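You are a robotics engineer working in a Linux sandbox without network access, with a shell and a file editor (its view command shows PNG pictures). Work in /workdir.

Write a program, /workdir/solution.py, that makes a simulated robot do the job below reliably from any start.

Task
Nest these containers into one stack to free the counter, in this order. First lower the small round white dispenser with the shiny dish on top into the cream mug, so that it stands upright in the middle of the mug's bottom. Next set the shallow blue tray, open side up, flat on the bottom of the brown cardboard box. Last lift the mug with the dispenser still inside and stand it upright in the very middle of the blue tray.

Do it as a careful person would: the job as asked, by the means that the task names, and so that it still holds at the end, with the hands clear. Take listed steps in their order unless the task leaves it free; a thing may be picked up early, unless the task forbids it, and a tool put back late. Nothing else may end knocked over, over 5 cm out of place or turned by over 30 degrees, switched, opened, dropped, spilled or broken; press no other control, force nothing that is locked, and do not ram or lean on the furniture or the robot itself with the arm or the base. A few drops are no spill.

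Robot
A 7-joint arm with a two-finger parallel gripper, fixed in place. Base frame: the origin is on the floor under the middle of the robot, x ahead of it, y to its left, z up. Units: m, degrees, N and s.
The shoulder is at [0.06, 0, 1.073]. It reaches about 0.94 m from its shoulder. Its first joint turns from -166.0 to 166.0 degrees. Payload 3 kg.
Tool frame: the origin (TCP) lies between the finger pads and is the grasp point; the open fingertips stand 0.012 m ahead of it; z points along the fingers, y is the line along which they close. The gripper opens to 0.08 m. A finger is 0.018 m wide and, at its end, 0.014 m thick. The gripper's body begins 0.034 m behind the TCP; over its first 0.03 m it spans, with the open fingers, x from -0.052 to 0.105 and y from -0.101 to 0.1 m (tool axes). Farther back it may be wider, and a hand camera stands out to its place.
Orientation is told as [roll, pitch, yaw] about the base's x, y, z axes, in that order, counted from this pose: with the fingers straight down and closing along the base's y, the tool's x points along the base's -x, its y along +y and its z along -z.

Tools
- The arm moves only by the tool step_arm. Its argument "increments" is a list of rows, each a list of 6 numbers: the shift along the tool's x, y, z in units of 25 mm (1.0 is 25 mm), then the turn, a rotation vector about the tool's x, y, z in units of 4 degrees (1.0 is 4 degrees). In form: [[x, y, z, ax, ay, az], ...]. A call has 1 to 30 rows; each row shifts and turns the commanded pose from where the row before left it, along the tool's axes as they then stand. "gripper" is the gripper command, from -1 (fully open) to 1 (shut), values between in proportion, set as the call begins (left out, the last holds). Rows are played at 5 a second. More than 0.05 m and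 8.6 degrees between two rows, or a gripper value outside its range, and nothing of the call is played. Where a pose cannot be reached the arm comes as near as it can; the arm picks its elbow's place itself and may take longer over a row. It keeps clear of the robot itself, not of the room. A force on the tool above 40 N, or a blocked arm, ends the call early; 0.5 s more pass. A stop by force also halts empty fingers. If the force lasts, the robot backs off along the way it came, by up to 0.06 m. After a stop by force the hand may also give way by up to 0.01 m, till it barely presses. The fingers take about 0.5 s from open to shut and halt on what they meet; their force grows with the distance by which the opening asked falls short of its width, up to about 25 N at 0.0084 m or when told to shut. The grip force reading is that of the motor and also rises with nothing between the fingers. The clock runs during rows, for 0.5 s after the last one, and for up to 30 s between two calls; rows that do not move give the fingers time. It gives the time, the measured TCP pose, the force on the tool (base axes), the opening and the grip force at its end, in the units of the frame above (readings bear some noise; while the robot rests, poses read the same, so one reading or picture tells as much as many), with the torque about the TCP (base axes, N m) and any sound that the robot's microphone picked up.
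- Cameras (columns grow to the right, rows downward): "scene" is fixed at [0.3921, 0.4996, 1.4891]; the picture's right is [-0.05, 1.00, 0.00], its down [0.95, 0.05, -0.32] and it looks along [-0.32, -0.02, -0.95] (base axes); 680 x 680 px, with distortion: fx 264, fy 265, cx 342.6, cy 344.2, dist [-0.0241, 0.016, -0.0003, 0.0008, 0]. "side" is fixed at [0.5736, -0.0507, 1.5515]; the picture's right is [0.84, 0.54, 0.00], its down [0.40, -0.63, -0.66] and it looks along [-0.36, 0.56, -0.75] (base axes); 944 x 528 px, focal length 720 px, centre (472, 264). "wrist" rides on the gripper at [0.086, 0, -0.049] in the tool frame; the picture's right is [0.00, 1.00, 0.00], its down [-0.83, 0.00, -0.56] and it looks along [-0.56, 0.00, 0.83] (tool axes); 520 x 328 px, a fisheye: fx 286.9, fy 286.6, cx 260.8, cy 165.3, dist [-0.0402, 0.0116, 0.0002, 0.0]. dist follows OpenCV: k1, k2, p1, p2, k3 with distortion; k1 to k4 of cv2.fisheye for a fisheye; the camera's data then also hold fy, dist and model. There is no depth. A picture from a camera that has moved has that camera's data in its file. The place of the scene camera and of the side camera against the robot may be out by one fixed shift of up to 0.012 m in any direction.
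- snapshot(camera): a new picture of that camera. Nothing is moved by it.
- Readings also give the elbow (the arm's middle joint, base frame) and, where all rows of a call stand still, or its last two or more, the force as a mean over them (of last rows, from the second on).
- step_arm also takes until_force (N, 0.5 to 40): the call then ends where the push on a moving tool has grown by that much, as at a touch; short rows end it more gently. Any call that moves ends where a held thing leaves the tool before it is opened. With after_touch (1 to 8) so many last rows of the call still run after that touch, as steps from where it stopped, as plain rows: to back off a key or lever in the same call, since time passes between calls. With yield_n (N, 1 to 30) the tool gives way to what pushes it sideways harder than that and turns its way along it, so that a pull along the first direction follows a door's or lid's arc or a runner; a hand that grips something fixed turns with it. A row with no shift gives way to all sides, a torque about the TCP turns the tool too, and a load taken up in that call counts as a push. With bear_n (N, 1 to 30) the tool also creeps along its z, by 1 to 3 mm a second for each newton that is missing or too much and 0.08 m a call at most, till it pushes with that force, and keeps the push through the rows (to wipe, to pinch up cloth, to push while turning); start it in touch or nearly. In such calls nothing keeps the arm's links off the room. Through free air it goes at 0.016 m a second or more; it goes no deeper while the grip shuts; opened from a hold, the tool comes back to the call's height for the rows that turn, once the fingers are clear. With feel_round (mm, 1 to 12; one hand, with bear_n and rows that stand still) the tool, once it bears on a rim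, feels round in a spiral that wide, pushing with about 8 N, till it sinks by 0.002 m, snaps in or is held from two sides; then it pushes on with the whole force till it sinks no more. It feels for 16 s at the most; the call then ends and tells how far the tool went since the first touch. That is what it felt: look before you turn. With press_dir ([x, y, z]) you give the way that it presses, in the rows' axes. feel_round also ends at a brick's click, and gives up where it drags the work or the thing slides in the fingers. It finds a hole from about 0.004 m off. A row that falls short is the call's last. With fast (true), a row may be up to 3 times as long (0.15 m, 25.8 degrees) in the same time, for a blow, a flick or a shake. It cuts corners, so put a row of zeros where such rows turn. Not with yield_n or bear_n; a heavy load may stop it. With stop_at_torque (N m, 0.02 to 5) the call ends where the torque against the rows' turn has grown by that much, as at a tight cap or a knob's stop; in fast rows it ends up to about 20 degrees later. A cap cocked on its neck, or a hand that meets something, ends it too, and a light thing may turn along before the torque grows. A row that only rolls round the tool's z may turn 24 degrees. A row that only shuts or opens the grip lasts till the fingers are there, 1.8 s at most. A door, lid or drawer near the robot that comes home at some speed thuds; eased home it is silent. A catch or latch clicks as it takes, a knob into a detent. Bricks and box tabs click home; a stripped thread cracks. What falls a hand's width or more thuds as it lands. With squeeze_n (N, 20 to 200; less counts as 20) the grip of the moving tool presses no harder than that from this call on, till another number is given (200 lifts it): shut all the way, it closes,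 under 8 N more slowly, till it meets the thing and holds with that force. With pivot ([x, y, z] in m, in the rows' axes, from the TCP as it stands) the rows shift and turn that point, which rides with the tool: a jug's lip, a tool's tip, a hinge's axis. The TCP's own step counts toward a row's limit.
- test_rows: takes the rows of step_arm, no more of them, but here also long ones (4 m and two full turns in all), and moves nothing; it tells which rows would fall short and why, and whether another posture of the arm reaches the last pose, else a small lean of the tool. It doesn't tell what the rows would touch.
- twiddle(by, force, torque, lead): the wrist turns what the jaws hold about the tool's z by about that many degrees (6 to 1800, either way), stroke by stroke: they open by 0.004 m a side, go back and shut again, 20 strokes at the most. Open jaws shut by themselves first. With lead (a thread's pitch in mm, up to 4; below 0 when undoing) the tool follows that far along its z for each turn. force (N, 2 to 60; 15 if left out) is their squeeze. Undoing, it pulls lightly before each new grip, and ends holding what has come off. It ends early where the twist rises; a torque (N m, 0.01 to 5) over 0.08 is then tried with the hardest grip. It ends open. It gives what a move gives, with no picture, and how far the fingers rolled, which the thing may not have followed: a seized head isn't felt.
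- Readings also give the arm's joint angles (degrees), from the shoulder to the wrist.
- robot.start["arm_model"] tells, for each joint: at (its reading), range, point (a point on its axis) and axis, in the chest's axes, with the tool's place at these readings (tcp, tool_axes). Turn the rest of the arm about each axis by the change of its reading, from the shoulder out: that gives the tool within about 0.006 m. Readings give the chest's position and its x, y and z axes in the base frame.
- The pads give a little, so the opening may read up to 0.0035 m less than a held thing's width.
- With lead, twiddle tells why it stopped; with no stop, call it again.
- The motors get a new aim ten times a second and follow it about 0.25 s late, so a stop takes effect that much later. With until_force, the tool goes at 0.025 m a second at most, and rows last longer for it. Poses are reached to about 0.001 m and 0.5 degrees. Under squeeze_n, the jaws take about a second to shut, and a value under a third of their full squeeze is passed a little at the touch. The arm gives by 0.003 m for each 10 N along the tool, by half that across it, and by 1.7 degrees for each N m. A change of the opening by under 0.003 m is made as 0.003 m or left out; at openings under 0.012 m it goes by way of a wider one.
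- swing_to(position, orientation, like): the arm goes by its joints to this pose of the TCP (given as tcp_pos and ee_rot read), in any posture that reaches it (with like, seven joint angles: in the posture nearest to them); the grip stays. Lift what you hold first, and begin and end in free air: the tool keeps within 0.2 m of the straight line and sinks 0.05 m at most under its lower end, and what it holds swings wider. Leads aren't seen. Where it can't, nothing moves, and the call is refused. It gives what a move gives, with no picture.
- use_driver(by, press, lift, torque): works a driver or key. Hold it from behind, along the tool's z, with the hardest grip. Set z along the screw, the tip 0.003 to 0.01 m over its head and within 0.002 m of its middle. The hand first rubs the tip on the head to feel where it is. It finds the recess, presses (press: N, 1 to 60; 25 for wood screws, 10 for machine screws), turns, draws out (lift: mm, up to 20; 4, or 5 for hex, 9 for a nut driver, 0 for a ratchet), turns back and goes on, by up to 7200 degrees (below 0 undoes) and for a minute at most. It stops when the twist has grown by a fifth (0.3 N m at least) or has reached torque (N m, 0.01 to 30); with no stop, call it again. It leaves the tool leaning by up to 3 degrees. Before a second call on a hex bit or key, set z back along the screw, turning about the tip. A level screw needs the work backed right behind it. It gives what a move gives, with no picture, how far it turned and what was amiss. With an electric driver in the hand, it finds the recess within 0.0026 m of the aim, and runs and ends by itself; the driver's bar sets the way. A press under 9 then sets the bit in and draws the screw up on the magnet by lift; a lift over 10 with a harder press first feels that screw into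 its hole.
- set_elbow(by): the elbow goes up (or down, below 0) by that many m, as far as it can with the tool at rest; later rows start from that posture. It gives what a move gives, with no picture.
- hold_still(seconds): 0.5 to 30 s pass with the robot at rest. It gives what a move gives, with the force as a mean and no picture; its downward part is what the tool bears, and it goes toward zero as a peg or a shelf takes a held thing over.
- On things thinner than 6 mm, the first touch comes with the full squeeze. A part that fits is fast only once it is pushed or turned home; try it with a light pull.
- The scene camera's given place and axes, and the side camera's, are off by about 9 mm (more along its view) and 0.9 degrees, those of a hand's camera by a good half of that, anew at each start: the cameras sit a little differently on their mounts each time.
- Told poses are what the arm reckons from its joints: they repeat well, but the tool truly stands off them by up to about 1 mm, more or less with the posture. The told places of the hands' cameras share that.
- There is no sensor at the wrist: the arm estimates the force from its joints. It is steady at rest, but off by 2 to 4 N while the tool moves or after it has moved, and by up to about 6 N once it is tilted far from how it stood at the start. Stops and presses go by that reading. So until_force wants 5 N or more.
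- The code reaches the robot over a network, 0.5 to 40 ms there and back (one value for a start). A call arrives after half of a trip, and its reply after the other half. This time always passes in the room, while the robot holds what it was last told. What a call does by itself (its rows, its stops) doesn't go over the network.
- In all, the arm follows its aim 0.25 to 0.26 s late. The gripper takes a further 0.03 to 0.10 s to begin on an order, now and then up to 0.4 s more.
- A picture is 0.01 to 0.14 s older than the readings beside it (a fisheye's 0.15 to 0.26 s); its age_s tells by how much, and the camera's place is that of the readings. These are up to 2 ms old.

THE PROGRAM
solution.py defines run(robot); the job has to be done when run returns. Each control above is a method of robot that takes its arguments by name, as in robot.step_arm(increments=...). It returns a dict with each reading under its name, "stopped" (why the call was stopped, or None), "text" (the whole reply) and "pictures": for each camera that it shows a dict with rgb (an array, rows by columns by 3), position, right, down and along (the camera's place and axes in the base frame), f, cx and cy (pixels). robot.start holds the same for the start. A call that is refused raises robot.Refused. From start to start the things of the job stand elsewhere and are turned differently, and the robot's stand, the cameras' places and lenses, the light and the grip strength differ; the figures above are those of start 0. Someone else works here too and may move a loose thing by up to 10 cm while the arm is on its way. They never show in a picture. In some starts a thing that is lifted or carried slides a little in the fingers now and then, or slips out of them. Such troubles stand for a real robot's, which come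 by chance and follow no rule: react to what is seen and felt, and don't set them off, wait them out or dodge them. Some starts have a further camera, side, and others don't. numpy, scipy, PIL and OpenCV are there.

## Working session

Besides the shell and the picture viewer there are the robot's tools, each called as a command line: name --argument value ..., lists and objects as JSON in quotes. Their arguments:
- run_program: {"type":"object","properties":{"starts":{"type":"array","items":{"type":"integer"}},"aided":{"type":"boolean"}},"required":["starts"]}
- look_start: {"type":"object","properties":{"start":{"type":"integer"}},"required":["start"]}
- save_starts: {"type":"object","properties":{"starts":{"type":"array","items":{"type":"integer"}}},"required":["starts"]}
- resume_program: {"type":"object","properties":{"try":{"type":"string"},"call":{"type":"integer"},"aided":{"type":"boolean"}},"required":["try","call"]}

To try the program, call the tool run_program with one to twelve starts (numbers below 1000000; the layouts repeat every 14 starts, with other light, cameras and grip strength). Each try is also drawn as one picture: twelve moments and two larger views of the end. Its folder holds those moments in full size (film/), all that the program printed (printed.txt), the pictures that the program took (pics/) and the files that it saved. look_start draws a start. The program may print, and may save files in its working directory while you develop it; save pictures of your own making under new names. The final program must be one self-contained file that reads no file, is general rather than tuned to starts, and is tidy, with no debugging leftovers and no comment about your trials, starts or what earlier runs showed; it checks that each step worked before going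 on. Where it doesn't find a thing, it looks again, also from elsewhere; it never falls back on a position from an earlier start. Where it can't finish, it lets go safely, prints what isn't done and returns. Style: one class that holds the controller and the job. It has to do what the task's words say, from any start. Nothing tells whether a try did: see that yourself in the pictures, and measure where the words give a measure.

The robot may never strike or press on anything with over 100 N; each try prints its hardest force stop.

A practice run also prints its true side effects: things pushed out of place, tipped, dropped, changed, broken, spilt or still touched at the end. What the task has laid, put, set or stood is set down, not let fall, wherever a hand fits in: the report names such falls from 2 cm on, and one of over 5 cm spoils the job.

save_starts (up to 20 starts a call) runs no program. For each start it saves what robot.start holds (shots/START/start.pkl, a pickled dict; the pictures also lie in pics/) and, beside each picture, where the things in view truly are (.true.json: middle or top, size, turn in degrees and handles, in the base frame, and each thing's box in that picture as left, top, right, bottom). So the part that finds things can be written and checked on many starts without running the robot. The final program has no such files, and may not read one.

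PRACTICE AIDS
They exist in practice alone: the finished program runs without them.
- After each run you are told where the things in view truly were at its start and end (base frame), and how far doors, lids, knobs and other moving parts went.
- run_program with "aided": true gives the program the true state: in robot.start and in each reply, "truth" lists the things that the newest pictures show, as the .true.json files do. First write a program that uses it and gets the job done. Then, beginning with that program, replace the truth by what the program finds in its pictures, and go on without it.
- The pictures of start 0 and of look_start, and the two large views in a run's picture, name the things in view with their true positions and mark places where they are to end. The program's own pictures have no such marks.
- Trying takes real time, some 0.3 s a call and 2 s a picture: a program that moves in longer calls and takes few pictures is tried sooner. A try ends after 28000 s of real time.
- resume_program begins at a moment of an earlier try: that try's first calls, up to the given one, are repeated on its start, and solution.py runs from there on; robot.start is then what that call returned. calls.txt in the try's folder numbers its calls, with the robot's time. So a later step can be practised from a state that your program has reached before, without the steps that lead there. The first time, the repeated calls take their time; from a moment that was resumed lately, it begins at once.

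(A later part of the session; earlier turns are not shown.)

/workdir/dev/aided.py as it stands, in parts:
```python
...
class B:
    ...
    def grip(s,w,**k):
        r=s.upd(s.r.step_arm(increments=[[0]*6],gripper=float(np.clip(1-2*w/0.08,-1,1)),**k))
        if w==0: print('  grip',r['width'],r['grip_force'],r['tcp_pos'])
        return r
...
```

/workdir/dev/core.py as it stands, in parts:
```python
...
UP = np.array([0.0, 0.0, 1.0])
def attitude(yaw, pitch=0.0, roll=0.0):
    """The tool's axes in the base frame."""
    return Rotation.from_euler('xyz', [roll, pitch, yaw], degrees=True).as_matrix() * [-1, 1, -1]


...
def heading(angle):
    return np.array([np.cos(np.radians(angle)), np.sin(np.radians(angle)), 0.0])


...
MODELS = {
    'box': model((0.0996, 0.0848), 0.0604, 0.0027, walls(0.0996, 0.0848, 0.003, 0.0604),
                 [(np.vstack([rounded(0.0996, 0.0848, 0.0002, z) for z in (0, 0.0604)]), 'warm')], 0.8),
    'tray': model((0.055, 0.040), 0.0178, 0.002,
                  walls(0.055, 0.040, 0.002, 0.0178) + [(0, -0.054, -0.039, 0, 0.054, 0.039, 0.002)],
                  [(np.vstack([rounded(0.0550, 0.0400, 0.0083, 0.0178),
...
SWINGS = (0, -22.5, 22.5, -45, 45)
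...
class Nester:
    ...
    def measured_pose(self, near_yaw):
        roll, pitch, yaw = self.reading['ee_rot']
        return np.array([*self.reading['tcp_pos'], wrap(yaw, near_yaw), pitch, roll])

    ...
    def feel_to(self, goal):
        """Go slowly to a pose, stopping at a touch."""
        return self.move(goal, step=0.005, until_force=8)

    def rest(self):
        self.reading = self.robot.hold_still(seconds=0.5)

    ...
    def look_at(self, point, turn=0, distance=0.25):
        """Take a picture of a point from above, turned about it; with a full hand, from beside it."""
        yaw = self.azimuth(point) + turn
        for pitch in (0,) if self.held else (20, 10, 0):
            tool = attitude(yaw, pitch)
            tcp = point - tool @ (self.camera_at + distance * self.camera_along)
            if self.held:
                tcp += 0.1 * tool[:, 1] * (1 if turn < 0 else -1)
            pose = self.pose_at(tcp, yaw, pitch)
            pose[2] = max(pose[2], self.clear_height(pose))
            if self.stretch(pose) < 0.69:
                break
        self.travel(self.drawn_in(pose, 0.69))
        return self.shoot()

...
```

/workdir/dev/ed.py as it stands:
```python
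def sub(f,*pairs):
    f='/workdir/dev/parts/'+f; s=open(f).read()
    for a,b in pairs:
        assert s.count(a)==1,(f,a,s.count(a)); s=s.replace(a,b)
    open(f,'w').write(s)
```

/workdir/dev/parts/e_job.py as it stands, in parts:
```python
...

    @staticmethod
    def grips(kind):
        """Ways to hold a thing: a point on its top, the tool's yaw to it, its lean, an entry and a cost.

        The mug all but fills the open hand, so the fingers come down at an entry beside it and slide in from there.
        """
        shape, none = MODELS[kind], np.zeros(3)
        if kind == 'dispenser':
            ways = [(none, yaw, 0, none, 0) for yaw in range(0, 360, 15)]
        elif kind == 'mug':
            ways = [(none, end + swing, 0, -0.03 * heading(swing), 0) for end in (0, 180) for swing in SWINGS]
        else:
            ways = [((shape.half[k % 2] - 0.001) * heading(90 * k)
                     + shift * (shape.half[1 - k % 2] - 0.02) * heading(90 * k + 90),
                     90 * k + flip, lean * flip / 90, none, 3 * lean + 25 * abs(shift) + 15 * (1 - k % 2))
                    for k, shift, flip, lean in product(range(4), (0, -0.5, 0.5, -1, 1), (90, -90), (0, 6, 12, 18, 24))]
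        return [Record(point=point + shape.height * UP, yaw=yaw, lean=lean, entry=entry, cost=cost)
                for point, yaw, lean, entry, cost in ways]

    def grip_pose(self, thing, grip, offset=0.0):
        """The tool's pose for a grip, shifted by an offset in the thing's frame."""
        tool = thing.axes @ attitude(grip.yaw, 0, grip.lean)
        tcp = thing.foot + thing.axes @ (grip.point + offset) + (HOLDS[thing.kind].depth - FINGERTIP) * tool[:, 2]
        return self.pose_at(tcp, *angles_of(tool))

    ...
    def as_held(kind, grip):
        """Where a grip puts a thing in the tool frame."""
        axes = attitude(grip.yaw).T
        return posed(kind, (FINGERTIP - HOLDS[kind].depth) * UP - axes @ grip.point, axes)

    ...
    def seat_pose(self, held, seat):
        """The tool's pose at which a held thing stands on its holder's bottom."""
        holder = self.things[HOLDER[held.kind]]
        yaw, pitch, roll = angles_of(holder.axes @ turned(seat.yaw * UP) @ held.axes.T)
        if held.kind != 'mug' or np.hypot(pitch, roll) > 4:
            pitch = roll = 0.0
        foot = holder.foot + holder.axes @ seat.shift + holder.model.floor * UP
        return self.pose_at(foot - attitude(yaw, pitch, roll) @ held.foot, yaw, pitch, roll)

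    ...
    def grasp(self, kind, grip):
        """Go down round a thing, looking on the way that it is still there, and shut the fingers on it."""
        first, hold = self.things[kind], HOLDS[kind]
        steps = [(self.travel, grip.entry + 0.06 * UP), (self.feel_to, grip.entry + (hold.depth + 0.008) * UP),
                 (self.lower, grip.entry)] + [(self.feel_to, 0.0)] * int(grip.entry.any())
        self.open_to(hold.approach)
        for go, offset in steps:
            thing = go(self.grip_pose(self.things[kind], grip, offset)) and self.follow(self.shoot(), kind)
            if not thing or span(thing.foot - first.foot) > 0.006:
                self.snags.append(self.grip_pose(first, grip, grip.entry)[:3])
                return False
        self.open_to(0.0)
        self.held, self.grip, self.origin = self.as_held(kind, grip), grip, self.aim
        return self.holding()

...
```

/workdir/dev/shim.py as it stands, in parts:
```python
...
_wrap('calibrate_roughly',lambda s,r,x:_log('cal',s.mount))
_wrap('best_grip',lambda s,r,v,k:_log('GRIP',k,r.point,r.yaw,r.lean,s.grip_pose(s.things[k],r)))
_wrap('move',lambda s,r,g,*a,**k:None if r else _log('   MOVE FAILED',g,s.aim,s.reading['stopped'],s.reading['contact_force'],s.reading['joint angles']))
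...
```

run_program --starts '[61,62,63,64,65,66,67,68,69,70,71,72]'

```text
start 61: the program ran to its end; ended at 236 s after 230 calls; force stops 0; side effects: none; picture: runs/020_start61/film.png
truly, at the start (base frame, m): alcohol dispenser middle [0.325, 0.396, 0.784], turned 136.0 degrees; mug middle [0.388, 0.234, 0.797], turned 90.0 degrees; parts tray middle [0.308, 0.632, 0.76], turned 84.0 degrees; box for repaired phones top [0.534, 0.51, 0.752], turned 0.0 degrees
truly, at the end (base frame, m): alcohol dispenser middle [0.535, 0.507, 0.796], turned -117.0 degrees; mug middle [0.518, 0.508, 0.802], turned 175.0 degrees; parts tray middle [0.537, 0.507, 0.762], turned 1.0 degrees; box for repaired phones top [0.534, 0.51, 0.752], turned 0.0 degrees; box for repaired phones middle [0.534, 0.51, 0.78], turned 0.0 degrees; notebook middle [0.604, 0.32, 0.756], turned 85.0 degrees; pliers middle [0.593, 0.672, 0.758], turned -15.0 degrees; insulating tape middle [0.474, 0.81, 0.759], turned 0.0 degrees
truly, parts that move: orange cupboard door turns from 0 (shut) to 100 (open) degrees: 0 at the start, 0 to 0 on the way, 0 at the end
Done: the dispenser stands in the mug, the mug in the tray and the tray in the box.

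start 62: the program ran to its end; ended at 208 s after 219 calls; force stops 0; side effects: none; picture: runs/020_start62/film.png
truly, at the start (base frame, m): alcohol dispenser middle [0.327, 0.416, 0.784], turned 108.0 degrees; mug middle [0.321, 0.318, 0.797], turned -180.0 degrees; parts tray middle [0.309, 0.602, 0.76], turned 71.0 degrees; box for repaired phones top [0.57, 0.5, 0.752], turned 0.0 degrees
truly, at the end (base frame, m): alcohol dispenser middle [0.571, 0.501, 0.796], turned 110.0 degrees; mug middle [0.553, 0.499, 0.802], turned -177.0 degrees; parts tray middle [0.571, 0.5, 0.762], turned 0.0 degrees; box for repaired phones top [0.57, 0.5, 0.752], turned 0.0 degrees; box for repaired phones middle [0.57, 0.5, 0.78], turned 0.0 degrees; pliers middle [0.629, 0.662, 0.758], turned -15.0 degrees; notebook middle [0.64, 0.31, 0.756], turned 85.0 degrees; insulating tape middle [0.51, 0.8, 0.759], turned 0.0 degrees
truly, parts that move: orange cupboard door turns from 0 (shut) to 100 (open) degrees: 0 at the start, 0 to 0 on the way, 0 at the end
Done: the dispenser stands in the mug, the mug in the tray and the tray in the box.

start 63: the program ran to its end; ended at 196 s after 193 calls; force stops 0; side effects: none; picture: runs/020_start63/film.png
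truly, at the start (base frame, m): alcohol dispenser middle [0.392, 0.347, 0.784], turned -131.0 degrees; mug middle [0.386, 0.222, 0.797], turned -30.0 degrees; parts tray middle [0.314, 0.6, 0.76], turned 74.0 degrees; box for repaired phones top [0.521, 0.529, 0.752], turned -179.0 degrees; box for repaired phones middle [0.521, 0.529, 0.78], turned -179.0 degrees; notebook middle [0.6, 0.32, 0.756], turned 85.0 degrees; pliers middle [0.589, 0.672, 0.758], turned -15.0 degrees
truly, at the end (base frame, m): alcohol dispenser middle [0.523, 0.529, 0.796], turned -98.0 degrees; mug middle [0.54, 0.53, 0.802], turned 3.0 degrees; parts tray middle [0.522, 0.529, 0.762], turned 1.0 degrees; box for repaired phones top [0.521, 0.529, 0.752], turned -179.0 degrees; box for repaired phones middle [0.521, 0.529, 0.78], turned -179.0 degrees; pliers middle [0.589, 0.672, 0.758], turned -15.0 degrees; notebook middle [0.6, 0.32, 0.756], turned 85.0 degrees; insulating tape middle [0.47, 0.81, 0.759], turned 0.0 degrees; cotton bud pot middle [0.73, 0.82, 0.797], turned 0.0 degrees
truly, parts that move: orange cupboard door turns from 0 (shut) to 100 (open) degrees: 0 at the start, 0 to 0 on the way, 0 at the end
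Done: the dispenser stands in the mug, the mug in the tray and the tray in the box.

start 64: the program ran to its end; ended at 215 s after 208 calls; force stops 0; side effects: none; picture: runs/020_start64/film.png
truly, at the start (base frame, m): alcohol dispenser middle [0.316, 0.393, 0.784], turned -36.0 degrees; mug middle [0.327, 0.218, 0.797], turned -121.0 degrees; parts tray middle [0.344, 0.587, 0.759], turned 13.0 degrees; box for repaired phones top [0.57, 0.407, 0.752], turned 0.0 degrees; notebook middle [0.64, 0.217, 0.756], turned 85.0 degrees
truly, at the end (base frame, m): alcohol dispenser middle [0.571, 0.405, 0.796], turned -93.0 degrees; mug middle [0.553, 0.405, 0.802], turned -178.0 degrees; parts tray middle [0.571, 0.406, 0.762], turned 0.0 degrees; box for repaired phones top [0.57, 0.407, 0.752], turned 0.0 degrees; box for repaired phones middle [0.57, 0.407, 0.78], turned 0.0 degrees; pliers middle [0.629, 0.569, 0.758], turned -15.0 degrees; notebook middle [0.64, 0.217, 0.756], turned 85.0 degrees; insulating tape middle [0.51, 0.707, 0.759], turned 0.0 degrees
truly, parts that move: orange cupboard door turns from 0 (shut) to 100 (open) degrees: 0 at the start, 0 to 0 on the way, 0 at the end
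Done: the dispenser stands in the mug, the mug in the tray and the tray in the box.

start 65: the program ran to its end; ended at 195 s after 193 calls; force stops 0; side effects: none; picture: runs/020_start65/film.png
truly, at the start (base frame, m): alcohol dispenser middle [0.363, 0.472, 0.784], turned -34.0 degrees; mug middle [0.352, 0.296, 0.797], turned 158.0 degrees; parts tray middle [0.382, 0.572, 0.759], turned -4.0 degrees; box for repaired phones top [0.57, 0.455, 0.752], turned 0.0 degrees; box for repaired phones middle [0.57, 0.455, 0.78], turned 0.0 degrees; notebook middle [0.64, 0.265, 0.756], turned 85.0 degrees
truly, at the end (base frame, m): alcohol dispenser middle [0.572, 0.457, 0.796], turned -17.0 degrees; mug middle [0.555, 0.456, 0.802], turned -178.0 degrees; parts tray middle [0.572, 0.457, 0.762], turned -1.0 degrees; box for repaired phones top [0.57, 0.455, 0.752], turned 0.0 degrees; box for repaired phones middle [0.57, 0.455, 0.78], turned 0.0 degrees; pliers middle [0.629, 0.617, 0.758], turned -15.0 degrees; notebook middle [0.64, 0.265, 0.756], turned 85.0 degrees; insulating tape middle [0.51, 0.755, 0.759], turned 0.0 degrees
truly, parts that move: orange cupboard door turns from 0 (shut) to 100 (open) degrees: 0 at the start, 0 to 0 on the way, 0 at the end
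Done: the dispenser stands in the mug, the mug in the tray and the tray in the box.

start 66: the program ran to its end; ended at 257 s after 252 calls; force stops 0; side effects: none; picture: runs/020_start66/film.png
truly, at the start (base frame, m): alcohol dispenser middle [0.361, 0.512, 0.784], turned -60.0 degrees; mug middle [0.362, 0.388, 0.797], turned -132.0 degrees; parts tray middle [0.376, 0.831, 0.76], turned -22.0 degrees; box for repaired phones top [0.548, 0.51, 0.752], turned 0.0 degrees; notebook middle [0.618, 0.32, 0.756], turned 85.0 degrees; box for repaired phones middle [0.548, 0.51, 0.78], turned 0.0 degrees
truly, at the end (base frame, m): alcohol dispenser middle [0.563, 0.509, 0.796], turned -120.0 degrees; mug middle [0.546, 0.507, 0.802], turned -178.0 degrees; parts tray middle [0.564, 0.508, 0.762], turned -3.0 degrees; box for repaired phones top [0.548, 0.51, 0.752], turned 0.0 degrees; box for repaired phones middle [0.548, 0.51, 0.78], turned 0.0 degrees; pliers middle [0.607, 0.672, 0.758], turned -15.0 degrees; notebook middle [0.618, 0.32, 0.756], turned 85.0 degrees; insulating tape middle [0.488, 0.81, 0.759], turned 0.0 degrees
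truly, parts that move: orange cupboard door turns from 0 (shut) to 100 (open) degrees: 0 at the start, 0 to 0 on the way, 0 at the end
Done: the dispenser stands in the mug, the mug in the tray and the tray in the box.

start 67: the program ran to its end; ended at 226 s after 226 calls; force stops 0; side effects: none; picture: runs/020_start67/film.png
truly, at the start (base frame, m): alcohol dispenser middle [0.601, 0.003, 0.784], turned 119.0 degrees; mug middle [0.51, -0.074, 0.797], turned -56.0 degrees; parts tray middle [0.835, 0.344, 0.759], turned -113.0 degrees; box for repaired phones top [0.79, -0.016, 0.752], turned -45.0 degrees
truly, at the end (base frame, m): alcohol dispenser middle [0.794, -0.016, 0.796], turned 115.0 degrees; mug middle [0.806, -0.028, 0.802], turned -44.0 degrees; parts tray middle [0.794, -0.016, 0.762], turned 138.0 degrees; box for repaired phones top [0.79, -0.016, 0.752], turned -45.0 degrees; box for repaired phones middle [0.79, -0.016, 0.78], turned -45.0 degrees; pliers middle [0.946, 0.057, 0.758], turned -60.0 degrees; notebook middle [0.705, -0.2, 0.756], turned 40.0 degrees; cotton bud pot middle [1.096, 0.064, 0.797], turned -45.0 degrees; insulating tape middle [0.96, 0.238, 0.759], turned -45.0 degrees
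Done: the dispenser stands in the mug, the mug in the tray and the tray in the box.

start 68: the program ran to its end; ended at 129 s after 120 calls; force stops 0; side effects: none; picture: runs/020_start68/film.png
truly, at the start (base frame, m): alcohol dispenser middle [0.447, 0.439, 0.784], turned -11.0 degrees; mug middle [0.388, 0.302, 0.797], turned -63.0 degrees; parts tray middle [0.42, 0.556, 0.759], turned -7.0 degrees; box for repaired phones top [0.656, 0.56, 0.752], turned 0.0 degrees
truly, at the end (base frame, m): alcohol dispenser middle [0.379, 0.319, 0.791], turned -14.0 degrees; mug middle [0.388, 0.302, 0.797], turned -63.0 degrees; parts tray middle [0.657, 0.561, 0.762], turned 0.0 degrees; box for repaired phones top [0.656, 0.56, 0.752], turned 0.0 degrees; notebook middle [0.726, 0.37, 0.756], turned 85.0 degrees; box for repaired phones middle [0.656, 0.56, 0.78], turned 0.0 degrees
truly, parts that move: orange cupboard door turns from 0 (shut) to 100 (open) degrees: 0 at the start, 0 to 0 on the way, 0 at the end
Stopped: no grip on the mug is free and in reach.
Not done: the mug into the tray.

start 69: the program ran to its end; ended at 198 s after 196 calls; force stops 0; side effects: none; picture: runs/020_start69/film.png
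truly, at the start (base frame, m): alcohol dispenser middle [0.623, 0.101, 0.784], turned 44.0 degrees; mug middle [0.403, -0.063, 0.797], turned 154.0 degrees; parts tray middle [0.749, 0.285, 0.76], turned -162.0 degrees; box for repaired phones top [0.736, -0.015, 0.752], turned -45.0 degrees
truly, at the end (base frame, m): alcohol dispenser middle [0.744, -0.015, 0.796], turned 17.0 degrees; mug middle [0.73, -0.008, 0.802], turned 137.0 degrees; parts tray middle [0.743, -0.02, 0.762], turned 134.0 degrees; box for repaired phones top [0.736, -0.015, 0.752], turned -45.0 degrees; box for repaired phones middle [0.736, -0.015, 0.78], turned -45.0 degrees; pliers middle [0.893, 0.059, 0.758], turned -60.0 degrees; notebook middle [0.651, -0.198, 0.756], turned 40.0 degrees; insulating tape middle [0.906, 0.24, 0.759], turned -45.0 degrees; cotton bud pot middle [1.096, 0.064, 0.797], turned -45.0 degrees
Done: the dispenser stands in the mug, the mug in the tray and the tray in the box.

start 70: the program ran to its end; ended at 199 s after 201 calls; force stops 0; side effects: none; picture: runs/020_start70/film.png
truly, at the start (base frame, m): alcohol dispenser middle [0.305, 0.304, 0.785], turned 116.0 degrees; mug middle [0.434, 0.294, 0.797], turned -91.0 degrees; parts tray middle [0.416, 0.719, 0.759], turned -91.0 degrees; box for repaired phones top [0.57, 0.472, 0.752], turned 0.0 degrees
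truly, at the end (base frame, m): alcohol dispenser middle [0.569, 0.473, 0.796], turned -144.0 degrees; mug middle [0.588, 0.474, 0.802], turned 6.0 degrees; parts tray middle [0.57, 0.472, 0.762], turned 179.0 degrees; box for repaired phones top [0.57, 0.472, 0.752], turned 0.0 degrees; box for repaired phones middle [0.57, 0.472, 0.78], turned 0.0 degrees; pliers middle [0.629, 0.634, 0.758], turned -15.0 degrees; notebook middle [0.64, 0.282, 0.756], turned 85.0 degrees; insulating tape middle [0.51, 0.772, 0.759], turned 0.0 degrees
Done: the dispenser stands in the mug, the mug in the tray and the tray in the box.

start 71: the program ran to its end; ended at 251 s after 258 calls; force stops 0; side effects: none; picture: runs/020_start71/film.png
truly, at the start (base frame, m): alcohol dispenser middle [0.379, 0.504, 0.784], turned -64.0 degrees; mug middle [0.347, 0.289, 0.797], turned 30.0 degrees; parts tray middle [0.326, 0.789, 0.76], turned -56.0 degrees; box for repaired phones top [0.57, 0.475, 0.752], turned 0.0 degrees
truly, at the end (base frame, m): alcohol dispenser middle [0.57, 0.479, 0.796], turned -104.0 degrees; mug middle [0.589, 0.476, 0.802], turned 6.0 degrees; parts tray middle [0.571, 0.474, 0.762], turned -178.0 degrees; box for repaired phones top [0.57, 0.475, 0.752], turned 0.0 degrees; box for repaired phones middle [0.57, 0.475, 0.78], turned 0.0 degrees; pliers middle [0.629, 0.637, 0.758], turned -15.0 degrees; notebook middle [0.64, 0.285, 0.756], turned 85.0 degrees; insulating tape middle [0.51, 0.775, 0.759], turned 0.0 degrees
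Done: the dispenser stands in the mug, the mug in the tray and the tray in the box.

start 72: the program ran to its end; ended at 246 s after 239 calls; force stops 0; side effects: none; picture: runs/020_start72/film.png
truly, at the start (base frame, m): alcohol dispenser middle [0.373, 0.465, 0.784], turned -70.0 degrees; mug middle [0.386, 0.25, 0.797], turned 5.0 degrees; parts tray middle [0.455, 0.746, 0.759], turned -93.0 degrees; box for repaired phones top [0.568, 0.56, 0.752], turned 0.0 degrees
truly, at the end (base frame, m): alcohol dispenser middle [0.569, 0.563, 0.796], turned -84.0 degrees; mug middle [0.588, 0.564, 0.802], turned 6.0 degrees; parts tray middle [0.571, 0.563, 0.762], turned -178.0 degrees; box for repaired phones top [0.568, 0.56, 0.752], turned 0.0 degrees; box for repaired phones middle [0.568, 0.56, 0.78], turned 0.0 degrees; notebook middle [0.638, 0.37, 0.756], turned 85.0 degrees; pliers middle [0.627, 0.722, 0.758], turned -15.0 degrees; insulating tape middle [0.508, 0.86, 0.759], turned 0.0 degrees
truly, parts that move: orange cupboard door turns from 0 (shut) to 100 (open) degrees: 0 at the start, 0 to 0 on the way, 0 at the end
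Done: the dispenser stands in the mug, the mug in the tray and the tray in the box.
```

```bash
cd /workdir && python3 dev/sumlog.py 020
```

```text
61 |D #8ffd pick! #10ffd |D b6 z34 ok[ 0. -0.1 6.5] |T b6 z2 ok[ 3.8 -1.1 2.7] |M b24 z14 z6 ok[-0.8 0.3 2. ] ok[-0.6 -0.1 6.5] ok[ 2.5 -3. 2.7] ok[-0.8 0.4 2. ]
62 |D b6 z34 ok[-0.2 0.2 6.5] |T b7 z5 ok[ 0. -0.9 2.7] |M b23 z14 z5 ok[0.5 0.2 2. ] ok[-0.2 0.5 6.5] ok[ 0.7 -0.2 2.7] ok[0.3 0.2 2. ]
63 |D b6 z34 ok[ 0.4 -1.5 6.5] |T b8 z7 ok[0.8 0.2 2.7] |M b23 z6 ok[-0.5 0.2 2. ] ok[ 0.9 -1. 6.5] ok[1.2 0.6 2.7] ok[-0.5 0.2 2. ]
64 |D b6 z35 ok[ 0.6 -1. 6.5] |T #16fft pick! #18fft |T b7 z5 ok[ 1. -0.9 2.7] |M b24 z6 ok[-0.3 0.9 2. ] ok[-0. -0.9 6.5] ok[ 1. -1.4 2.7] ok[-0.3 1. 2. ]
65 |D b6 z35 ok[-0.7 -0.2 6.5] |T b8 z5 ok[1.6 0.7 2.7] |M b24 z6 ok[0.8 0.6 2. ] ok[1.6 1.4 8.8] ok[1.5 1.6 2.7] ok[0.7 0.8 2. ]
66 |D #8ffd pick! #10ffd |D b7 z36 ok[1.4 2. 8.1] |T b10 #22SLIP set! #24fft |T b6 z3 ok[15.5 -1.3 2.7] |M b23 z7 ok[0.3 0.5 2. ] ok[-1.1 0.9 6.5] ok[15.5 -1.8 2.7] ok[0.4 0.4 2. ]
67 |D b6 z34 ok[ 0.4 -0.2 6.5] |T #17SLIP lift! |T b5 z-1 ok[3. 0.1 2.7] |M b23 z6 ok[0.5 0.4 2. ] ok[ 0.6 -0.7 6.5] ok[3.3 0.8 2.7] ok[0.5 0.4 2. ]
68 |D b6 z34 #12nod ok[-1.1 0.1 6.5] |T b6 z5 ok[0.2 2.1 2.7]
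69 |D b7 b4 z32 ok[-1.1 5. 6.5] |T b7 b4 z3 ok[ 6.7 -5.5 2.7] |M b24 z5 ok[0.2 0.4 2. ] ok[0.8 5. 6.5] ok[ 6.4 -5.7 2.7] ok[0.2 0.5 2. ]
70 |D b7 z35 ok[1.9 0.2 6.5] |T b7 b5 z3 ok[ 0.1 -0.7 2.7] |M b24 z7 ok[0.5 0.5 2. ] ok[-0.5 1.4 6.5] ok[-0.3 -0.3 2.7] ok[0.6 0.5 2. ]
71 |D b6 z34 ok[-2.1 2.5 6.5] |T b5 z2 ok[0.8 1.4 2.7] |M pick! |M b24 z14 z4 ok[0.2 0.3 2. ] ok[-1. 4. 6.5] ok[ 0.9 -0.3 2.7] ok[0.3 0.5 2. ]
72 |D #10SLIP lift! |D b7 b3 z32 #19nod ok[-0.9 -0.3 6.5] |T b7 b5 z0 ok[2.3 1.3 2.7] |M b25 z6 ok[-0.4 0.5 2. ] ok[-1. -0.1 6.5] ok[2.1 2.5 2.7] ok[-0.4 0.6 2. ]
```

```bash
cd /workdir && awk '/GRIP mug/{f=1} f' runs/020_start71/log.txt | cut -c1-200 | grep -v '^      d' | sed -n '1,52p'; awk '/GRIP mug/{f=1} f' runs/020_start62/log.txt | cut -c1-200 | sed -n '28,70p'
```

```text
GRIP mug [0.    0.    0.095] 22.5 0 [ 0.3316  0.28    0.8348 52.25    0.      0.    ]
#24 t138 [311.8 257.8 893.8  52.1   0.    0.1] w 0.08
   follow mug [332.1 280.  749.8] yaw 29.7 tilt 0.0 m0.91 s1.00 c0.90
#25 t142 [312.3 257.6 863.9  52.1   0.    0.1] w 0.08
   follow mug [332.  280.3 749.8] yaw 29.7 tilt 0.0 m0.97 s0.85 c0.88
   straddled True [0.3136 0.2566 0.8348] [0.3134, 0.2566, 0.8348] [1.4, 0.3, 0.8] foot None
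#26 t154 [313.4 256.6 834.8  52.1   0.    0.1] w 0.08
   follow mug [332.1 280.5 749.8] yaw 29.7 tilt 0.0 m1.00 s0.47 c1.00
#27 t157 [330.7 282.1 833.7  52.1   0.    0.1] w 0.08
   follow mug [334.5 286.7 749.8] yaw 29.7 tilt 0.0 m0.97 s0.62 c0.87
PICK mug False
#28 t162 [549.3 459.1 945.4  43.1  10.1   0.3] w 0.08
   follow box [569.6 474.8 749.8] yaw -0.0 tilt 0.0 m1.00 s1.00 c0.99
   follow tray [570.3 476.3 752.5] yaw 2.6 tilt 0.0 m1.00 s1.00 c1.00
#29 t166 [335.2 290.5 944.6  46.3  19.9   0.3] w 0.08
   follow mug [333.  286.6 749.8] yaw 29.7 tilt 0.0 m0.96 s1.00 c0.94
   handle True 40.2
FAULT mug the mug is not in the tray off [-237.3 -189.6   -2.7] mug [333.4 285.7 749.6] yaw 40.2 tilt 0.7 m0.97 s1.00 c0.93
GRIP mug [0.    0.    0.095] -45 0 [ 0.333   0.2866  0.8348 -4.75    0.      0.    ]
#30 t171 [302.1 291.2 893.9  -4.8   0.3   0. ] w 0.08
   follow mug [333.8 286.3 749.8] yaw 40.2 tilt 0.0 m0.98 s1.00 c0.90
#31 t174 [303.  290.8 863.8  -4.8   0.3   0. ] w 0.08
   follow mug [334.3 286.4 749.8] yaw 40.2 tilt 0.0 m0.98 s0.84 c0.88
   straddled True [0.3044 0.2889 0.8348] [0.3037, 0.2893, 0.8346] [0.0, -1.3, -0.2] foot None
#32 t187 [303.7 289.3 834.6  -4.8   0.3   0. ] w 0.08
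   follow mug [334.7 286.3 749.8] yaw 40.2 tilt 0.0 m1.00 s0.42 c0.91
#33 t190 [333.6 288.6 833.9  -4.8   0.3   0. ] w 0.08
   follow mug [337.5 287.4 749.8] yaw 40.2 tilt 0.0 m0.98 s0.63 c0.84
PICK mug True
#34 t193 [333.2 288.6 858.5  -4.8   0.4   0. ] w 0.0778
   hold True mug [336.9 287.4 775.1] yaw 40.2 tilt 0.6 m0.98 s0.63 c0.78 [-4.4 -0.9 83.4] bite 23.6
LIFT True
#35 t201 [566.6 481.2 910.6 -42.6   0.6   0.7] w 0.0778
   hold True mug [569.6 479.4 827.4] yaw 2.4 tilt 0.4 m0.98 s0.63 c0.84 [-4.3 -0.3 83.2] bite 23.8
   follow tray [570.7 475.  752.5] yaw 2.7 tilt 0.0 m1.00 s0.60 c1.00
#36 t206 [567.7 477.7 860.1 -42.1   0.    0.3] w 0.0778
   hold True mug [570.5 474.7 776.6] yaw 2.9 tilt 0.3 m0.99 s0.63 c0.68 [-4.1 -0.7 83.5] bite 23.5
   follow tray [570.5 474.8 752.5] yaw 3.0 tilt 0.0 m1.00 s0.63 c1.00
#37 t208 [567.9 477.4 861.9 -38.7   0.2   0.5] w 0.0778
   hold True mug [570.9 475.2 778.4] yaw 6.3 tilt 0.1 m0.99 s0.63 c0.69 [-4.  -0.6 83.5] bite 23.5
   follow tray [570.7 475.4 752.5] yaw 2.8 tilt 0.0 m1.00 s0.63 c1.00
   lowered False [0.5679 0.4773 0.8344] [0.5679, 0.4777, 0.8471] [-0.8, 0.0, 2.0] foot [0.5711 0.475  0.7636]
#38 t217 [567.9 477.6 847.1 -38.7  -0.1   0.3] w 0.0778
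   hold True mug [571.3 474.7 763.7] yaw 6.3 tilt 0.5 m0.98 s0.61 c0.61 [-4.4 -0.6 83.4] bite 23.6
#39 t219 [567.7 477.2 861.  -38.7   0.2   0.5] w 0.0778
#40 t220 [567.7 477.2 861.1 -38.7   0.2   0.5] w 0.0778
   hold True mug [570.9 474.8 777.7] yaw 6.3 tilt 0.1 m0.99 s0.63 c0.68 [-4.3 -0.6 83.4] bite 23.6
   follow tray [570.9 474.6 752.5] yaw 2.8 tilt 0.0 m1.00 s0.63 c1.00
#41 t223 [567.5 477.5 862.1 -44.8   0.3   0.5] w 0.0778
   hold True mug [570.3 474.6 778.5] yaw 0.2 tilt 0.0 m0.99 s0.63 c0.69 [-4.5 -0.9 83.6] bite 23.4
   follow tray [570.6 474.2 752.5] yaw 3.2 tilt 0.0 m1.00 s0.63 c1.00
   lowered False [0.5684 0.4769 0.8344] [0.5685, 0.4768, 0.838] [-0.6, 0.4, 3.2] foot [0.5712 0.4737 0.7544]
#28 t154 [339.8 316.9 858.8  45.6  -0.1   0. ] w 0.0797
   hold True mug [338.7 315.  774.4] yaw -179.4 tilt 0.4 m0.90 s0.60 c0.83 [ 2.3 -0.5 84.4] bite 22.6
LIFT True
#29 t162 [572.1 500.3 911.8  45.3   0.    0.4] w 0.0797
   hold True mug [570.7 498.3 827.3] yaw -179.7 tilt 0.1 m0.88 s0.60 c0.83 [ 2.4 -0.9 84.5] bite 22.5
   follow tray [571.  498.5 752.5] yaw 0.1 tilt 0.0 m1.00 s0.52 c1.00
#30 t166 [573.  500.7 861.1  45.3   0.    0.4] w 0.0797
   hold True mug [571.5 498.9 777.6] yaw -179.7 tilt 0.3 m0.84 s0.60 c0.74 [ 2.3 -0.8 83.5] bite 23.5
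   follow tray [571.2 498.7 752.5] yaw 0.0 tilt 0.0 m1.00 s0.47 c1.00
#31 t168 [572.6 501.1 861.8  48.1   0.4   0.2] w 0.0797
   hold True mug [570.5 498.4 778.5] yaw -176.9 tilt 0.0 m0.85 s0.60 c0.75 [ 2.9 -0.5 83.3] bite 23.7
   follow tray [570.8 498.6 752.5] yaw 0.1 tilt 0.0 m1.00 s0.46 c1.00
      d [0.5728, 0.5011, 0.8596] [0.8, -0.8, -4.9]
      d [0.5729, 0.5013, 0.8571] [0.6, -1.3, -4.1]
      d [0.573, 0.5012, 0.8557] [0.2, -1.4, -4.5]
      d [0.5725, 0.5013, 0.8539] [0.7, -1.4, -4.6]
      d [0.5728, 0.5013, 0.8512] [0.6, -1.4, -3.6]
      d [0.5728, 0.5016, 0.8498] [0.3, -1.0, -3.4]
      d [0.5727, 0.5012, 0.848] [0.2, -1.0, -4.0]
      d [0.5728, 0.5015, 0.8477] [-0.2, -2.2, 0.9]
      d [0.5728, 0.5012, 0.8477] [0.1, -2.3, 1.9]
   lowered False [0.5727 0.5012 0.8342] [0.5728, 0.5012, 0.8477] [0.1, -2.3, 1.9] foot [0.5707 0.4988 0.7644]
#32 t177 [572.8 501.2 847.7  48.7   0.2   0.4] w 0.0797
   hold True mug [570.5 499.2 764.5] yaw -176.3 tilt 0.4 m0.82 s0.57 c0.71 [ 2.8 -0.2 83.3] bite 23.7
#33 t180 [572.4 501.6 861.6  48.6   0.4   0.2] w 0.0797
#34 t181 [572.4 501.6 861.7  48.6   0.4   0.2] w 0.0797
   hold True mug [570.5 498.9 778.2] yaw -176.4 tilt 0.1 m0.84 s0.59 c0.75 [ 2.7 -0.6 83.5] bite 23.5
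   follow tray [571.1 499.  752.5] yaw -0.1 tilt 0.0 m1.00 s0.46 c1.00
#35 t183 [573.6 501.  862.   42.    0.3   0.2] w 0.0797
   hold True mug [571.4 498.9 778.1] yaw 177.0 tilt 0.1 m0.84 s0.59 c0.75 [ 2.6 -0.4 83.9] bite 23.1
   follow tray [570.8 498.9 752.5] yaw 0.1 tilt 0.0 m1.00 s0.47 c1.00
      d [0.5734, 0.5011, 0.8597] [-0.9, 0.3, -5.6]
      d [0.5737, 0.5011, 0.8583] [-0.7, 0.5, -5.1]
      d [0.5736, 0.5012, 0.8555] [-1.1, -0.1, -5.2]
      d [0.5737, 0.5011, 0.8538] [-0.8, -0.1, -4.9]
      d [0.5736, 0.5014, 0.8523] [-0.1, 0.4, -4.8]
      d [0.5738, 0.501, 0.8502] [0.0, 0.1, -5.1]
      d [0.5735, 0.5003, 0.8478] [-0.3, 0.0, -4.8]
      d [0.573, 0.5015, 0.8461] [0.1, -0.7, -5.2]
      d [0.5732, 0.5013, 0.8437] [-0.3, -0.4, -5.0]
      d [0.5745, 0.501, 0.8422] [-0.2, -0.2, -4.6]
      d [0.5731, 0.501, 0.8398] [0.2, 0.4, -4.9]
      d [0.5731, 0.5004, 0.8387] [0.1, 0.0, -3.5]
```

```bash
cd /workdir && python3 - <<'E'
import sys
sys.path.insert(0,'dev')
from ed import sub
s=open('dev/parts/e_job.py').read()
i=s.index('    @staticmethod\n    def grips('); j=s.index('    def grip_pose(')
s=s[:i]+'''    @staticmethod
    def grips(kind):
        """Ways to hold a thing: a point on its top, the tool's yaw, pitch and lean to it, an entry and a cost.

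        The mug all but fills the open hand, so the fingers come down at an entry beside it and slide in from there.
        The tray is pinched by one wall.
        """
        shape = MODELS[kind]
        usual = dict(point=shape.height * UP, pitch=0, lean=0, entry=np.zeros(3), cost=0)
        if kind == 'dispenser':
            ways = [dict(yaw=yaw) for yaw in range(0, 360, 15)]
        elif kind == 'mug':
            ways = [dict(yaw=end + swing, pitch=-slant, entry=-0.03 * heading(swing), cost=2 * slant)
                    for end, swing, slant in product((0, 180), SWINGS, (0, 7.5, 15))]
        else:
            ways = [dict(point=(shape.half[k % 2] - 0.001) * heading(90 * k) + shape.height * UP
                         + shift * (shape.half[1 - k % 2] - 0.02) * heading(90 * k + 90),
                         yaw=90 * (k + flip), lean=lean * flip, cost=3 * lean + 25 * abs(shift) + 15 * (1 - k % 2))
                    for k, shift, flip, lean in product(range(4), (0, -0.5, 0.5, -1, 1), (1, -1), (0, 6, 12, 18, 24))]
        return [Record(**{**usual, **way}) for way in ways]

'''+s[j:]
open('dev/parts/e_job.py','w').write(s)
sub('e_job.py',
("tool = thing.axes @ attitude(grip.yaw, 0, grip.lean)","tool = thing.axes @ attitude(grip.yaw, grip.pitch, grip.lean)"),
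("axes = attitude(grip.yaw).T","axes = attitude(grip.yaw, grip.pitch).T"),
("        if held.kind != 'mug' or np.hypot(pitch, roll) > 4:\n","        if held.kind != 'mug':\n"),
('''(self.feel_to, grip.entry + (hold.depth + 0.008) * UP),
                 (self.lower, grip.entry)] + [(self.feel_to, 0.0)]''','''(self.close_in, grip.entry + (hold.depth + 0.008) * UP),
                 (self.lower, grip.entry)] + [(self.close_in, 0.0)]'''))
sub('b_move.py',('''    def rest(self):''','''    def close_in(self, goal):
        """Feel toward a pose, making up for how far the tool stands off its aim."""
        return self.feel_to(goal + self.aim - self.measured_pose(self.aim[3]))

    def rest(self):'''))
sub('d_find.py',("for pitch in (0,) if self.held else (20, 10, 0):","for pitch in (self.grip.pitch,) if self.held else (20, 10, 0):"))
E
sed -i "s/r.point,r.yaw,r.lean/r.point,r.yaw,r.pitch,r.lean/" dev/shim.py
sh dev/build.sh; awk 'length>120' dev/core.py
```

```text
1109 solution.py
```

run_program --starts '[68,82,81,73,74,85]'

```text
start 68: the program ran to its end; ended at 212 s after 209 calls; force stops 0; side effects: none; picture: runs/021_start68/film.png
truly, at the start (base frame, m): alcohol dispenser middle [0.447, 0.439, 0.784], turned -11.0 degrees; mug middle [0.388, 0.302, 0.797], turned -63.0 degrees; parts tray middle [0.42, 0.556, 0.759], turned -7.0 degrees; box for repaired phones top [0.656, 0.56, 0.752], turned 0.0 degrees
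truly, at the end (base frame, m): alcohol dispenser middle [0.657, 0.564, 0.796], turned 54.0 degrees; mug middle [0.675, 0.565, 0.802], turned 3.0 degrees; parts tray middle [0.657, 0.564, 0.762], turned 0.0 degrees; box for repaired phones top [0.656, 0.56, 0.752], turned 0.0 degrees; box for repaired phones middle [0.656, 0.56, 0.78], turned 0.0 degrees; notebook middle [0.726, 0.37, 0.756], turned 85.0 degrees; pliers middle [0.715, 0.722, 0.758], turned -15.0 degrees; insulating tape middle [0.596, 0.86, 0.759], turned 0.0 degrees; cotton bud pot middle [0.78, 0.87, 0.797], turned 0.0 degrees
truly, parts that move: orange cupboard door turns from 0 (shut) to 100 (open) degrees: 0 at the start, 0 to 0 on the way, 0 at the end
Done: the dispenser stands in the mug, the mug in the tray and the tray in the box.

start 82: the program ran to its end; ended at 233 s after 233 calls; force stops 0; side effects: none; picture: runs/021_start82/film.png
truly, at the start (base frame, m): alcohol dispenser middle [0.447, 0.439, 0.784], turned -11.0 degrees; mug middle [0.388, 0.302, 0.797], turned -63.0 degrees; parts tray middle [0.42, 0.556, 0.759], turned -7.0 degrees; box for repaired phones top [0.656, 0.56, 0.752], turned 0.0 degrees
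truly, at the end (base frame, m): alcohol dispenser middle [0.657, 0.561, 0.796], turned 56.0 degrees; mug middle [0.674, 0.562, 0.802], turned 2.0 degrees; parts tray middle [0.656, 0.561, 0.762], turned 0.0 degrees; box for repaired phones top [0.656, 0.56, 0.752], turned 0.0 degrees; box for repaired phones middle [0.656, 0.56, 0.78], turned 0.0 degrees; notebook middle [0.726, 0.37, 0.756], turned 85.0 degrees; pliers middle [0.715, 0.722, 0.758], turned -15.0 degrees; insulating tape middle [0.596, 0.86, 0.759], turned 0.0 degrees
truly, parts that move: orange cupboard door turns from 0 (shut) to 100 (open) degrees: 0 at the start, 0 to 0 on the way, 0 at the end
Done: the dispenser stands in the mug, the mug in the tray and the tray in the box.

start 81: the program ran to its end; ended at 210 s after 209 calls; force stops 0; side effects: none; picture: runs/021_start81/film.png
truly, at the start (base frame, m): alcohol dispenser middle [0.601, 0.003, 0.784], turned 119.0 degrees; mug middle [0.51, -0.074, 0.797], turned -56.0 degrees; parts tray middle [0.835, 0.344, 0.759], turned -113.0 degrees; box for repaired phones top [0.79, -0.016, 0.752], turned -45.0 degrees
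truly, at the end (base frame, m): alcohol dispenser middle [0.792, -0.013, 0.796], turned 125.0 degrees; mug middle [0.803, -0.026, 0.802], turned -44.0 degrees; parts tray middle [0.791, -0.014, 0.762], turned 138.0 degrees; box for repaired phones top [0.79, -0.016, 0.752], turned -45.0 degrees; box for repaired phones middle [0.79, -0.016, 0.78], turned -45.0 degrees; pliers middle [0.946, 0.057, 0.758], turned -60.0 degrees; notebook middle [0.705, -0.2, 0.756], turned 40.0 degrees; cotton bud pot middle [1.096, 0.064, 0.797], turned -45.0 degrees; insulating tape middle [0.96, 0.238, 0.759], turned -45.0 degrees
Done: the dispenser stands in the mug, the mug in the tray and the tray in the box.

start 73: the program ran to its end; ended at 297 s after 306 calls; force stops 0; side effects: none; picture: runs/021_start73/film.png
truly, at the start (base frame, m): alcohol dispenser middle [0.409, 0.553, 0.784], turned 20.0 degrees; mug middle [0.476, 0.33, 0.797], turned -101.0 degrees; parts tray middle [0.364, 0.67, 0.759], turned 114.0 degrees; box for repaired phones top [0.611, 0.51, 0.752], turned 0.0 degrees
truly, at the end (base frame, m): alcohol dispenser middle [0.614, 0.505, 0.796], turned -40.0 degrees; mug middle [0.593, 0.508, 0.802], turned -176.0 degrees; parts tray middle [0.612, 0.509, 0.762], turned 0.0 degrees; box for repaired phones top [0.611, 0.51, 0.752], turned 0.0 degrees; box for repaired phones middle [0.611, 0.51, 0.78], turned 0.0 degrees; notebook middle [0.681, 0.32, 0.756], turned 85.0 degrees; pliers middle [0.67, 0.672, 0.758], turned -15.0 degrees; insulating tape middle [0.551, 0.81, 0.759], turned 0.0 degrees; cotton bud pot middle [0.73, 0.82, 0.797], turned 0.0 degrees
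Done: the dispenser stands in the mug, the mug in the tray and the tray in the box.

start 74: the program ran to its end; ended at 209 s after 201 calls; force stops 0; side effects: none; picture: runs/021_start74/film.png
truly, at the start (base frame, m): alcohol dispenser middle [0.308, 0.507, 0.785], turned -93.0 degrees; mug middle [0.343, 0.275, 0.797], turned 20.0 degrees; parts tray middle [0.388, 0.742, 0.759], turned 140.0 degrees; box for repaired phones top [0.604, 0.51, 0.752], turned 0.0 degrees
truly, at the end (base frame, m): alcohol dispenser middle [0.603, 0.512, 0.796], turned -118.0 degrees; mug middle [0.621, 0.514, 0.802], turned 6.0 degrees; parts tray middle [0.604, 0.512, 0.762], turned -180.0 degrees; box for repaired phones top [0.604, 0.51, 0.752], turned 0.0 degrees; box for repaired phones middle [0.604, 0.51, 0.78], turned 0.0 degrees; pliers middle [0.663, 0.672, 0.758], turned -15.0 degrees; notebook middle [0.674, 0.32, 0.756], turned 85.0 degrees; insulating tape middle [0.544, 0.81, 0.759], turned 0.0 degrees; cotton bud pot middle [0.73, 0.82, 0.797], turned 0.0 degrees
Done: the dispenser stands in the mug, the mug in the tray and the tray in the box.

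start 85: the program ran to its end; ended at 207 s after 196 calls; force stops 0; side effects: none; picture: runs/021_start85/film.png
truly, at the start (base frame, m): alcohol dispenser middle [0.379, 0.504, 0.784], turned -64.0 degrees; mug middle [0.347, 0.289, 0.797], turned 30.0 degrees; parts tray middle [0.326, 0.789, 0.76], turned -56.0 degrees; box for repaired phones top [0.57, 0.475, 0.752], turned 0.0 degrees
truly, at the end (base frame, m): alcohol dispenser middle [0.568, 0.476, 0.796], turned -108.0 degrees; mug middle [0.588, 0.479, 0.802], turned 6.0 degrees; parts tray middle [0.571, 0.477, 0.762], turned -178.0 degrees; box for repaired phones top [0.57, 0.475, 0.752], turned 0.0 degrees; box for repaired phones middle [0.57, 0.475, 0.78], turned 0.0 degrees; pliers middle [0.629, 0.637, 0.758], turned -15.0 degrees; notebook middle [0.64, 0.285, 0.756], turned 85.0 degrees; insulating tape middle [0.51, 0.775, 0.759], turned 0.0 degrees
Done: the dispenser stands in the mug, the mug in the tray and the tray in the box.
```

```bash
cd /workdir && python3 dev/sumlog.py 021; grep -h 'GRIP mug' runs/021_*/log.txt;  awk '/GRIP mug/{f=1} f' runs/021_start68/log.txt | cut -c1-200 | grep -v '^      d' | sed -n '1,32p'
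```

```text
68 |D #7ffd pick! #9ffd |D b6 z34 ok[ 0.7 -0.3 6.5] |T b7 z4 ok[0.8 3.8 2.7] |M b23 z6 #34nohandle ok[ 0.7 -0. 2. ] ok[0.9 1. 6.5] ok[0.4 3.8 2.7] #37nohandle ok[ 0.6 -0.3 2. ]
73 |D #9SLIP lift! |D lift! |D b6 z34 ok[-0.2 0.4 6.5] |T b7 z7 ok[0.6 0.3 2.7] |M b24 #38SLIP set! |M b23 z6 ok[-0.1 0.4 2. ] ok[ 3.4 -4.7 6.5] ok[ 0.5 -0.8 2.7] ok[-0.1 0.6 2. ]
74 |D b6 z34 ok[ 0.3 -0.6 6.5] #14fft |T b6 z4 ok[-0.6 0.8 2.7] |M b23 z5 ok[-0.3 0.1 2. ] ok[ 0.1 -0.4 6.5] ok[-0.6 2.3 2.7] ok[-0.3 0.1 2. ]
81 |D b6 z34 ok[ 3.7 -1.1 6.5] |T b5 z1 ok[2.1 1. 2.7] |M b23 z14 CAME z12 ok[0.1 0.4 2. ] ok[2. 0.6 6.5] ok[0.9 2.6 2.7] ok[0. 0.3 2. ]
82 |D b6 z33 #12nod ok[ 0. -1.2 6.5] |T b8 #18SLIP set! |T b7 z5 ok[0.5 2.8 2.7] |M b24 z7 ok[ 0.8 -0.3 2. ] ok[ 1.1 -0.1 6.5] ok[0. 1.7 2.7] ok[ 0.8 -0.5 2. ]
85 |D b6 z33 ok[-1.9 -2.2 6.5] |T b5 z3 ok[0.8 2. 2.7] |M b22 z5 ok[-0. 0.3 2. ] ok[-2.3 -0.8 6.5] ok[0.5 1.7 2.7] ok[0.1 0.3 2. ]
GRIP mug [0.    0.    0.095] 45 -15 0 [  0.3816   0.3168   0.8355 -18.25   -15.       0.    ]
GRIP mug [0.    0.    0.095] 180 0 0 [ 0.478   0.3492  0.8356 79.5     0.      0.    ]
GRIP mug [0.    0.    0.095] 180 0 0 [ 0.4832  0.3443  0.8356 76.0524  0.      0.    ]
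GRIP mug [0.    0.    0.095] 45 0 0 [ 0.3255  0.2695  0.8351 64.5     0.      0.    ]
GRIP mug [0.    0.    0.095] 45 0 0 [  0.5     -0.0575   0.8352 -11.25     0.       0.    ]
GRIP mug [0.    0.    0.095] 45 -15 0 [  0.3818   0.3174   0.8356 -18.25   -15.       0.    ]
GRIP mug [0.    0.    0.095] 22.5 0 0 [ 0.3313  0.2808  0.8349 51.5     0.      0.    ]
GRIP mug [0.    0.    0.095] 45 -15 0 [  0.3816   0.3168   0.8355 -18.25   -15.       0.    ]
#26 t147 [353.1 327.5 895.5 -18.1 -14.9   0.1] w 0.08
   follow mug [379.8 317.5 750.1] yaw -63.2 tilt 0.0 m0.95 s1.00 c0.90
#27 t150 [353.6 326.5 865.5 -18.1 -14.9   0. ] w 0.08
   follow mug [380.3 317.2 750.1] yaw -63.2 tilt 0.0 m0.99 s1.00 c1.00
   straddled True [0.3542 0.3258 0.8355] [0.3542, 0.3255, 0.8356] [2.1, -0.5, 1.3] foot None
#28 t163 [354.2 325.5 835.5 -18.1 -14.9   0. ] w 0.08
   follow mug [380.4 317.2 750.1] yaw -63.2 tilt 0.0 m0.98 s0.48 c1.00
#29 t166 [382.5 316.9 835.5 -18.1 -14.9   0. ] w 0.08
   follow mug [380.3 317.4 750.1] yaw -63.2 tilt 0.0 m0.75 s0.66 c1.00
PICK mug True
#30 t170 [382.8 316.7 860.1 -18.1 -14.9   0.1] w 0.079
   hold True mug [379.7 317.4 775.7] yaw -63.1 tilt 0.1 m1.00 s0.65 c0.95 [24.7 -0.4 80.8] bite 23.0
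LIFT True
#31 t179 [658.  567.1 918.1  45.5 -14.9   0.2] w 0.079
   hold True mug [655.6 564.5 833.8] yaw 0.6 tilt 0.3 m0.99 s0.65 c0.98 [25.  -0.4 80.5] bite 23.2
   follow tray [656.7 563.6 752.8] yaw -179.7 tilt 0.0 m1.00 s0.50 c1.00
#32 t184 [659.1 566.8 862.3  45.5 -14.9   0.2] w 0.079
   hold True mug [656.5 564.3 778.1] yaw 0.6 tilt 0.2 m0.99 s0.65 c0.82 [25.2 -0.2 80.5] bite 23.3
   follow tray [656.4 562.4 752.8] yaw 179.9 tilt 0.0 m0.94 s0.61 c0.70
#33 t186 [658.3 565.2 862.5  48.  -15.   -0.3] w 0.079
   hold True mug [656.2 562.3 778.4] yaw 2.9 tilt 0.3 m0.99 s0.65 c0.83 [25.2  0.  80.3] bite 23.5
   follow tray [656.3 562.4 752.8] yaw 179.8 tilt 0.0 m1.00 s0.63 c0.67
   lowered False [0.6588 0.5653 0.8351] [0.6588, 0.5653, 0.8405] [1.5, -2.9, 2.8] foot [0.6564 0.5631 0.7564]
SET True
#34 t204 [617.3 527.6 941.3  43.5  -0.1  -0.1] w 0.08
   follow box [655.6 559.6 750.1] yaw 0.2 tilt 0.0 m0.98 s0.94 c0.94
   follow tray [655.9 563.1 752.8] yaw 179.7 tilt 0.0 m1.00 s0.60 c0.98
   follow mug [656.6 563.  754.8] yaw 3.5 tilt 0.0 m1.00 s0.94 c0.79
   handle False 3.5
FAULT mug None off [ 0.7 -0.   2. ] mug [656.1 562.3 755.7] yaw 3.5 tilt 0.2 m1.00 s0.94 c0.78
#35 t206 [618.4 527.3 948.   43.5  -0.1  -0.1] w 0.08
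```

```bash
cd /workdir && tail -4 runs/013_start34/calls.txt | cut -c1-200; ls runs | grep -v '^0[0-9][0-9]_start[0-9]*$' | head; ls runs | awk -F_ '{print $1}' | uniq -c | tr '\n' ' '
```

```text
286 302.3 s step_arm
287 303.3 s hold_still
288 303.3 s snapshot
289 304.6 s step_arm
      1 002       1 003       1 004       6 005       8 006       2 007      12 008       1 009       1 010      12 011       2 012      12 013       1 014       1 015       1 016      12 017       3 018       6 019      12 020       6 021 
```

resume_program --try "013_start34" --call 289

```text
start 34: the program crashed; ended at 305 s after 0 calls; force stops 0; side effects: none; picture: runs/022_start34/film.png
truly, at the start (base frame, m): alcohol dispenser middle [0.327, 0.416, 0.784], turned 108.0 degrees; mug middle [0.321, 0.318, 0.797], turned -180.0 degrees; parts tray middle [0.309, 0.602, 0.76], turned 71.0 degrees; box for repaired phones top [0.57, 0.5, 0.752], turned 0.0 degrees; box for repaired phones middle [0.57, 0.5, 0.78], turned 0.0 degrees
truly, at the end (base frame, m): alcohol dispenser middle [0.565, 0.501, 0.8], turned 91.0 degrees; mug middle [0.549, 0.504, 0.806], turned 173.0 degrees; parts tray middle [0.569, 0.506, 0.762], turned 0.0 degrees; box for repaired phones top [0.57, 0.501, 0.752], turned 0.0 degrees; box for repaired phones middle [0.57, 0.501, 0.78], turned 0.0 degrees; pliers middle [0.629, 0.662, 0.758], turned -15.0 degrees; notebook middle [0.64, 0.31, 0.756], turned 85.0 degrees; insulating tape middle [0.51, 0.8, 0.759], turned 0.0 degrees
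truly, parts that move: orange cupboard door turns from 0 (shut) to 100 (open) degrees: 0 at the start, 0 to 0 on the way, 0 at the end
Traceback (most recent call last):
  File "solution.py", line 1109, in run
    def run(robot): _run(_Spy(robot))
                    ~~~~^^^^^^^^^^^^^
  File "solution.py", line 1057, in run
    Nester(robot).work()
    ~~~~~~^^^^^^^
  File "solution.py", line 286, in __init__
    wrist = robot.start['pictures']['wrist']
            ~~~~~~~~~~~~~~~~~~~~~~~^^^^^^^^^
KeyError: 'wrist'
```

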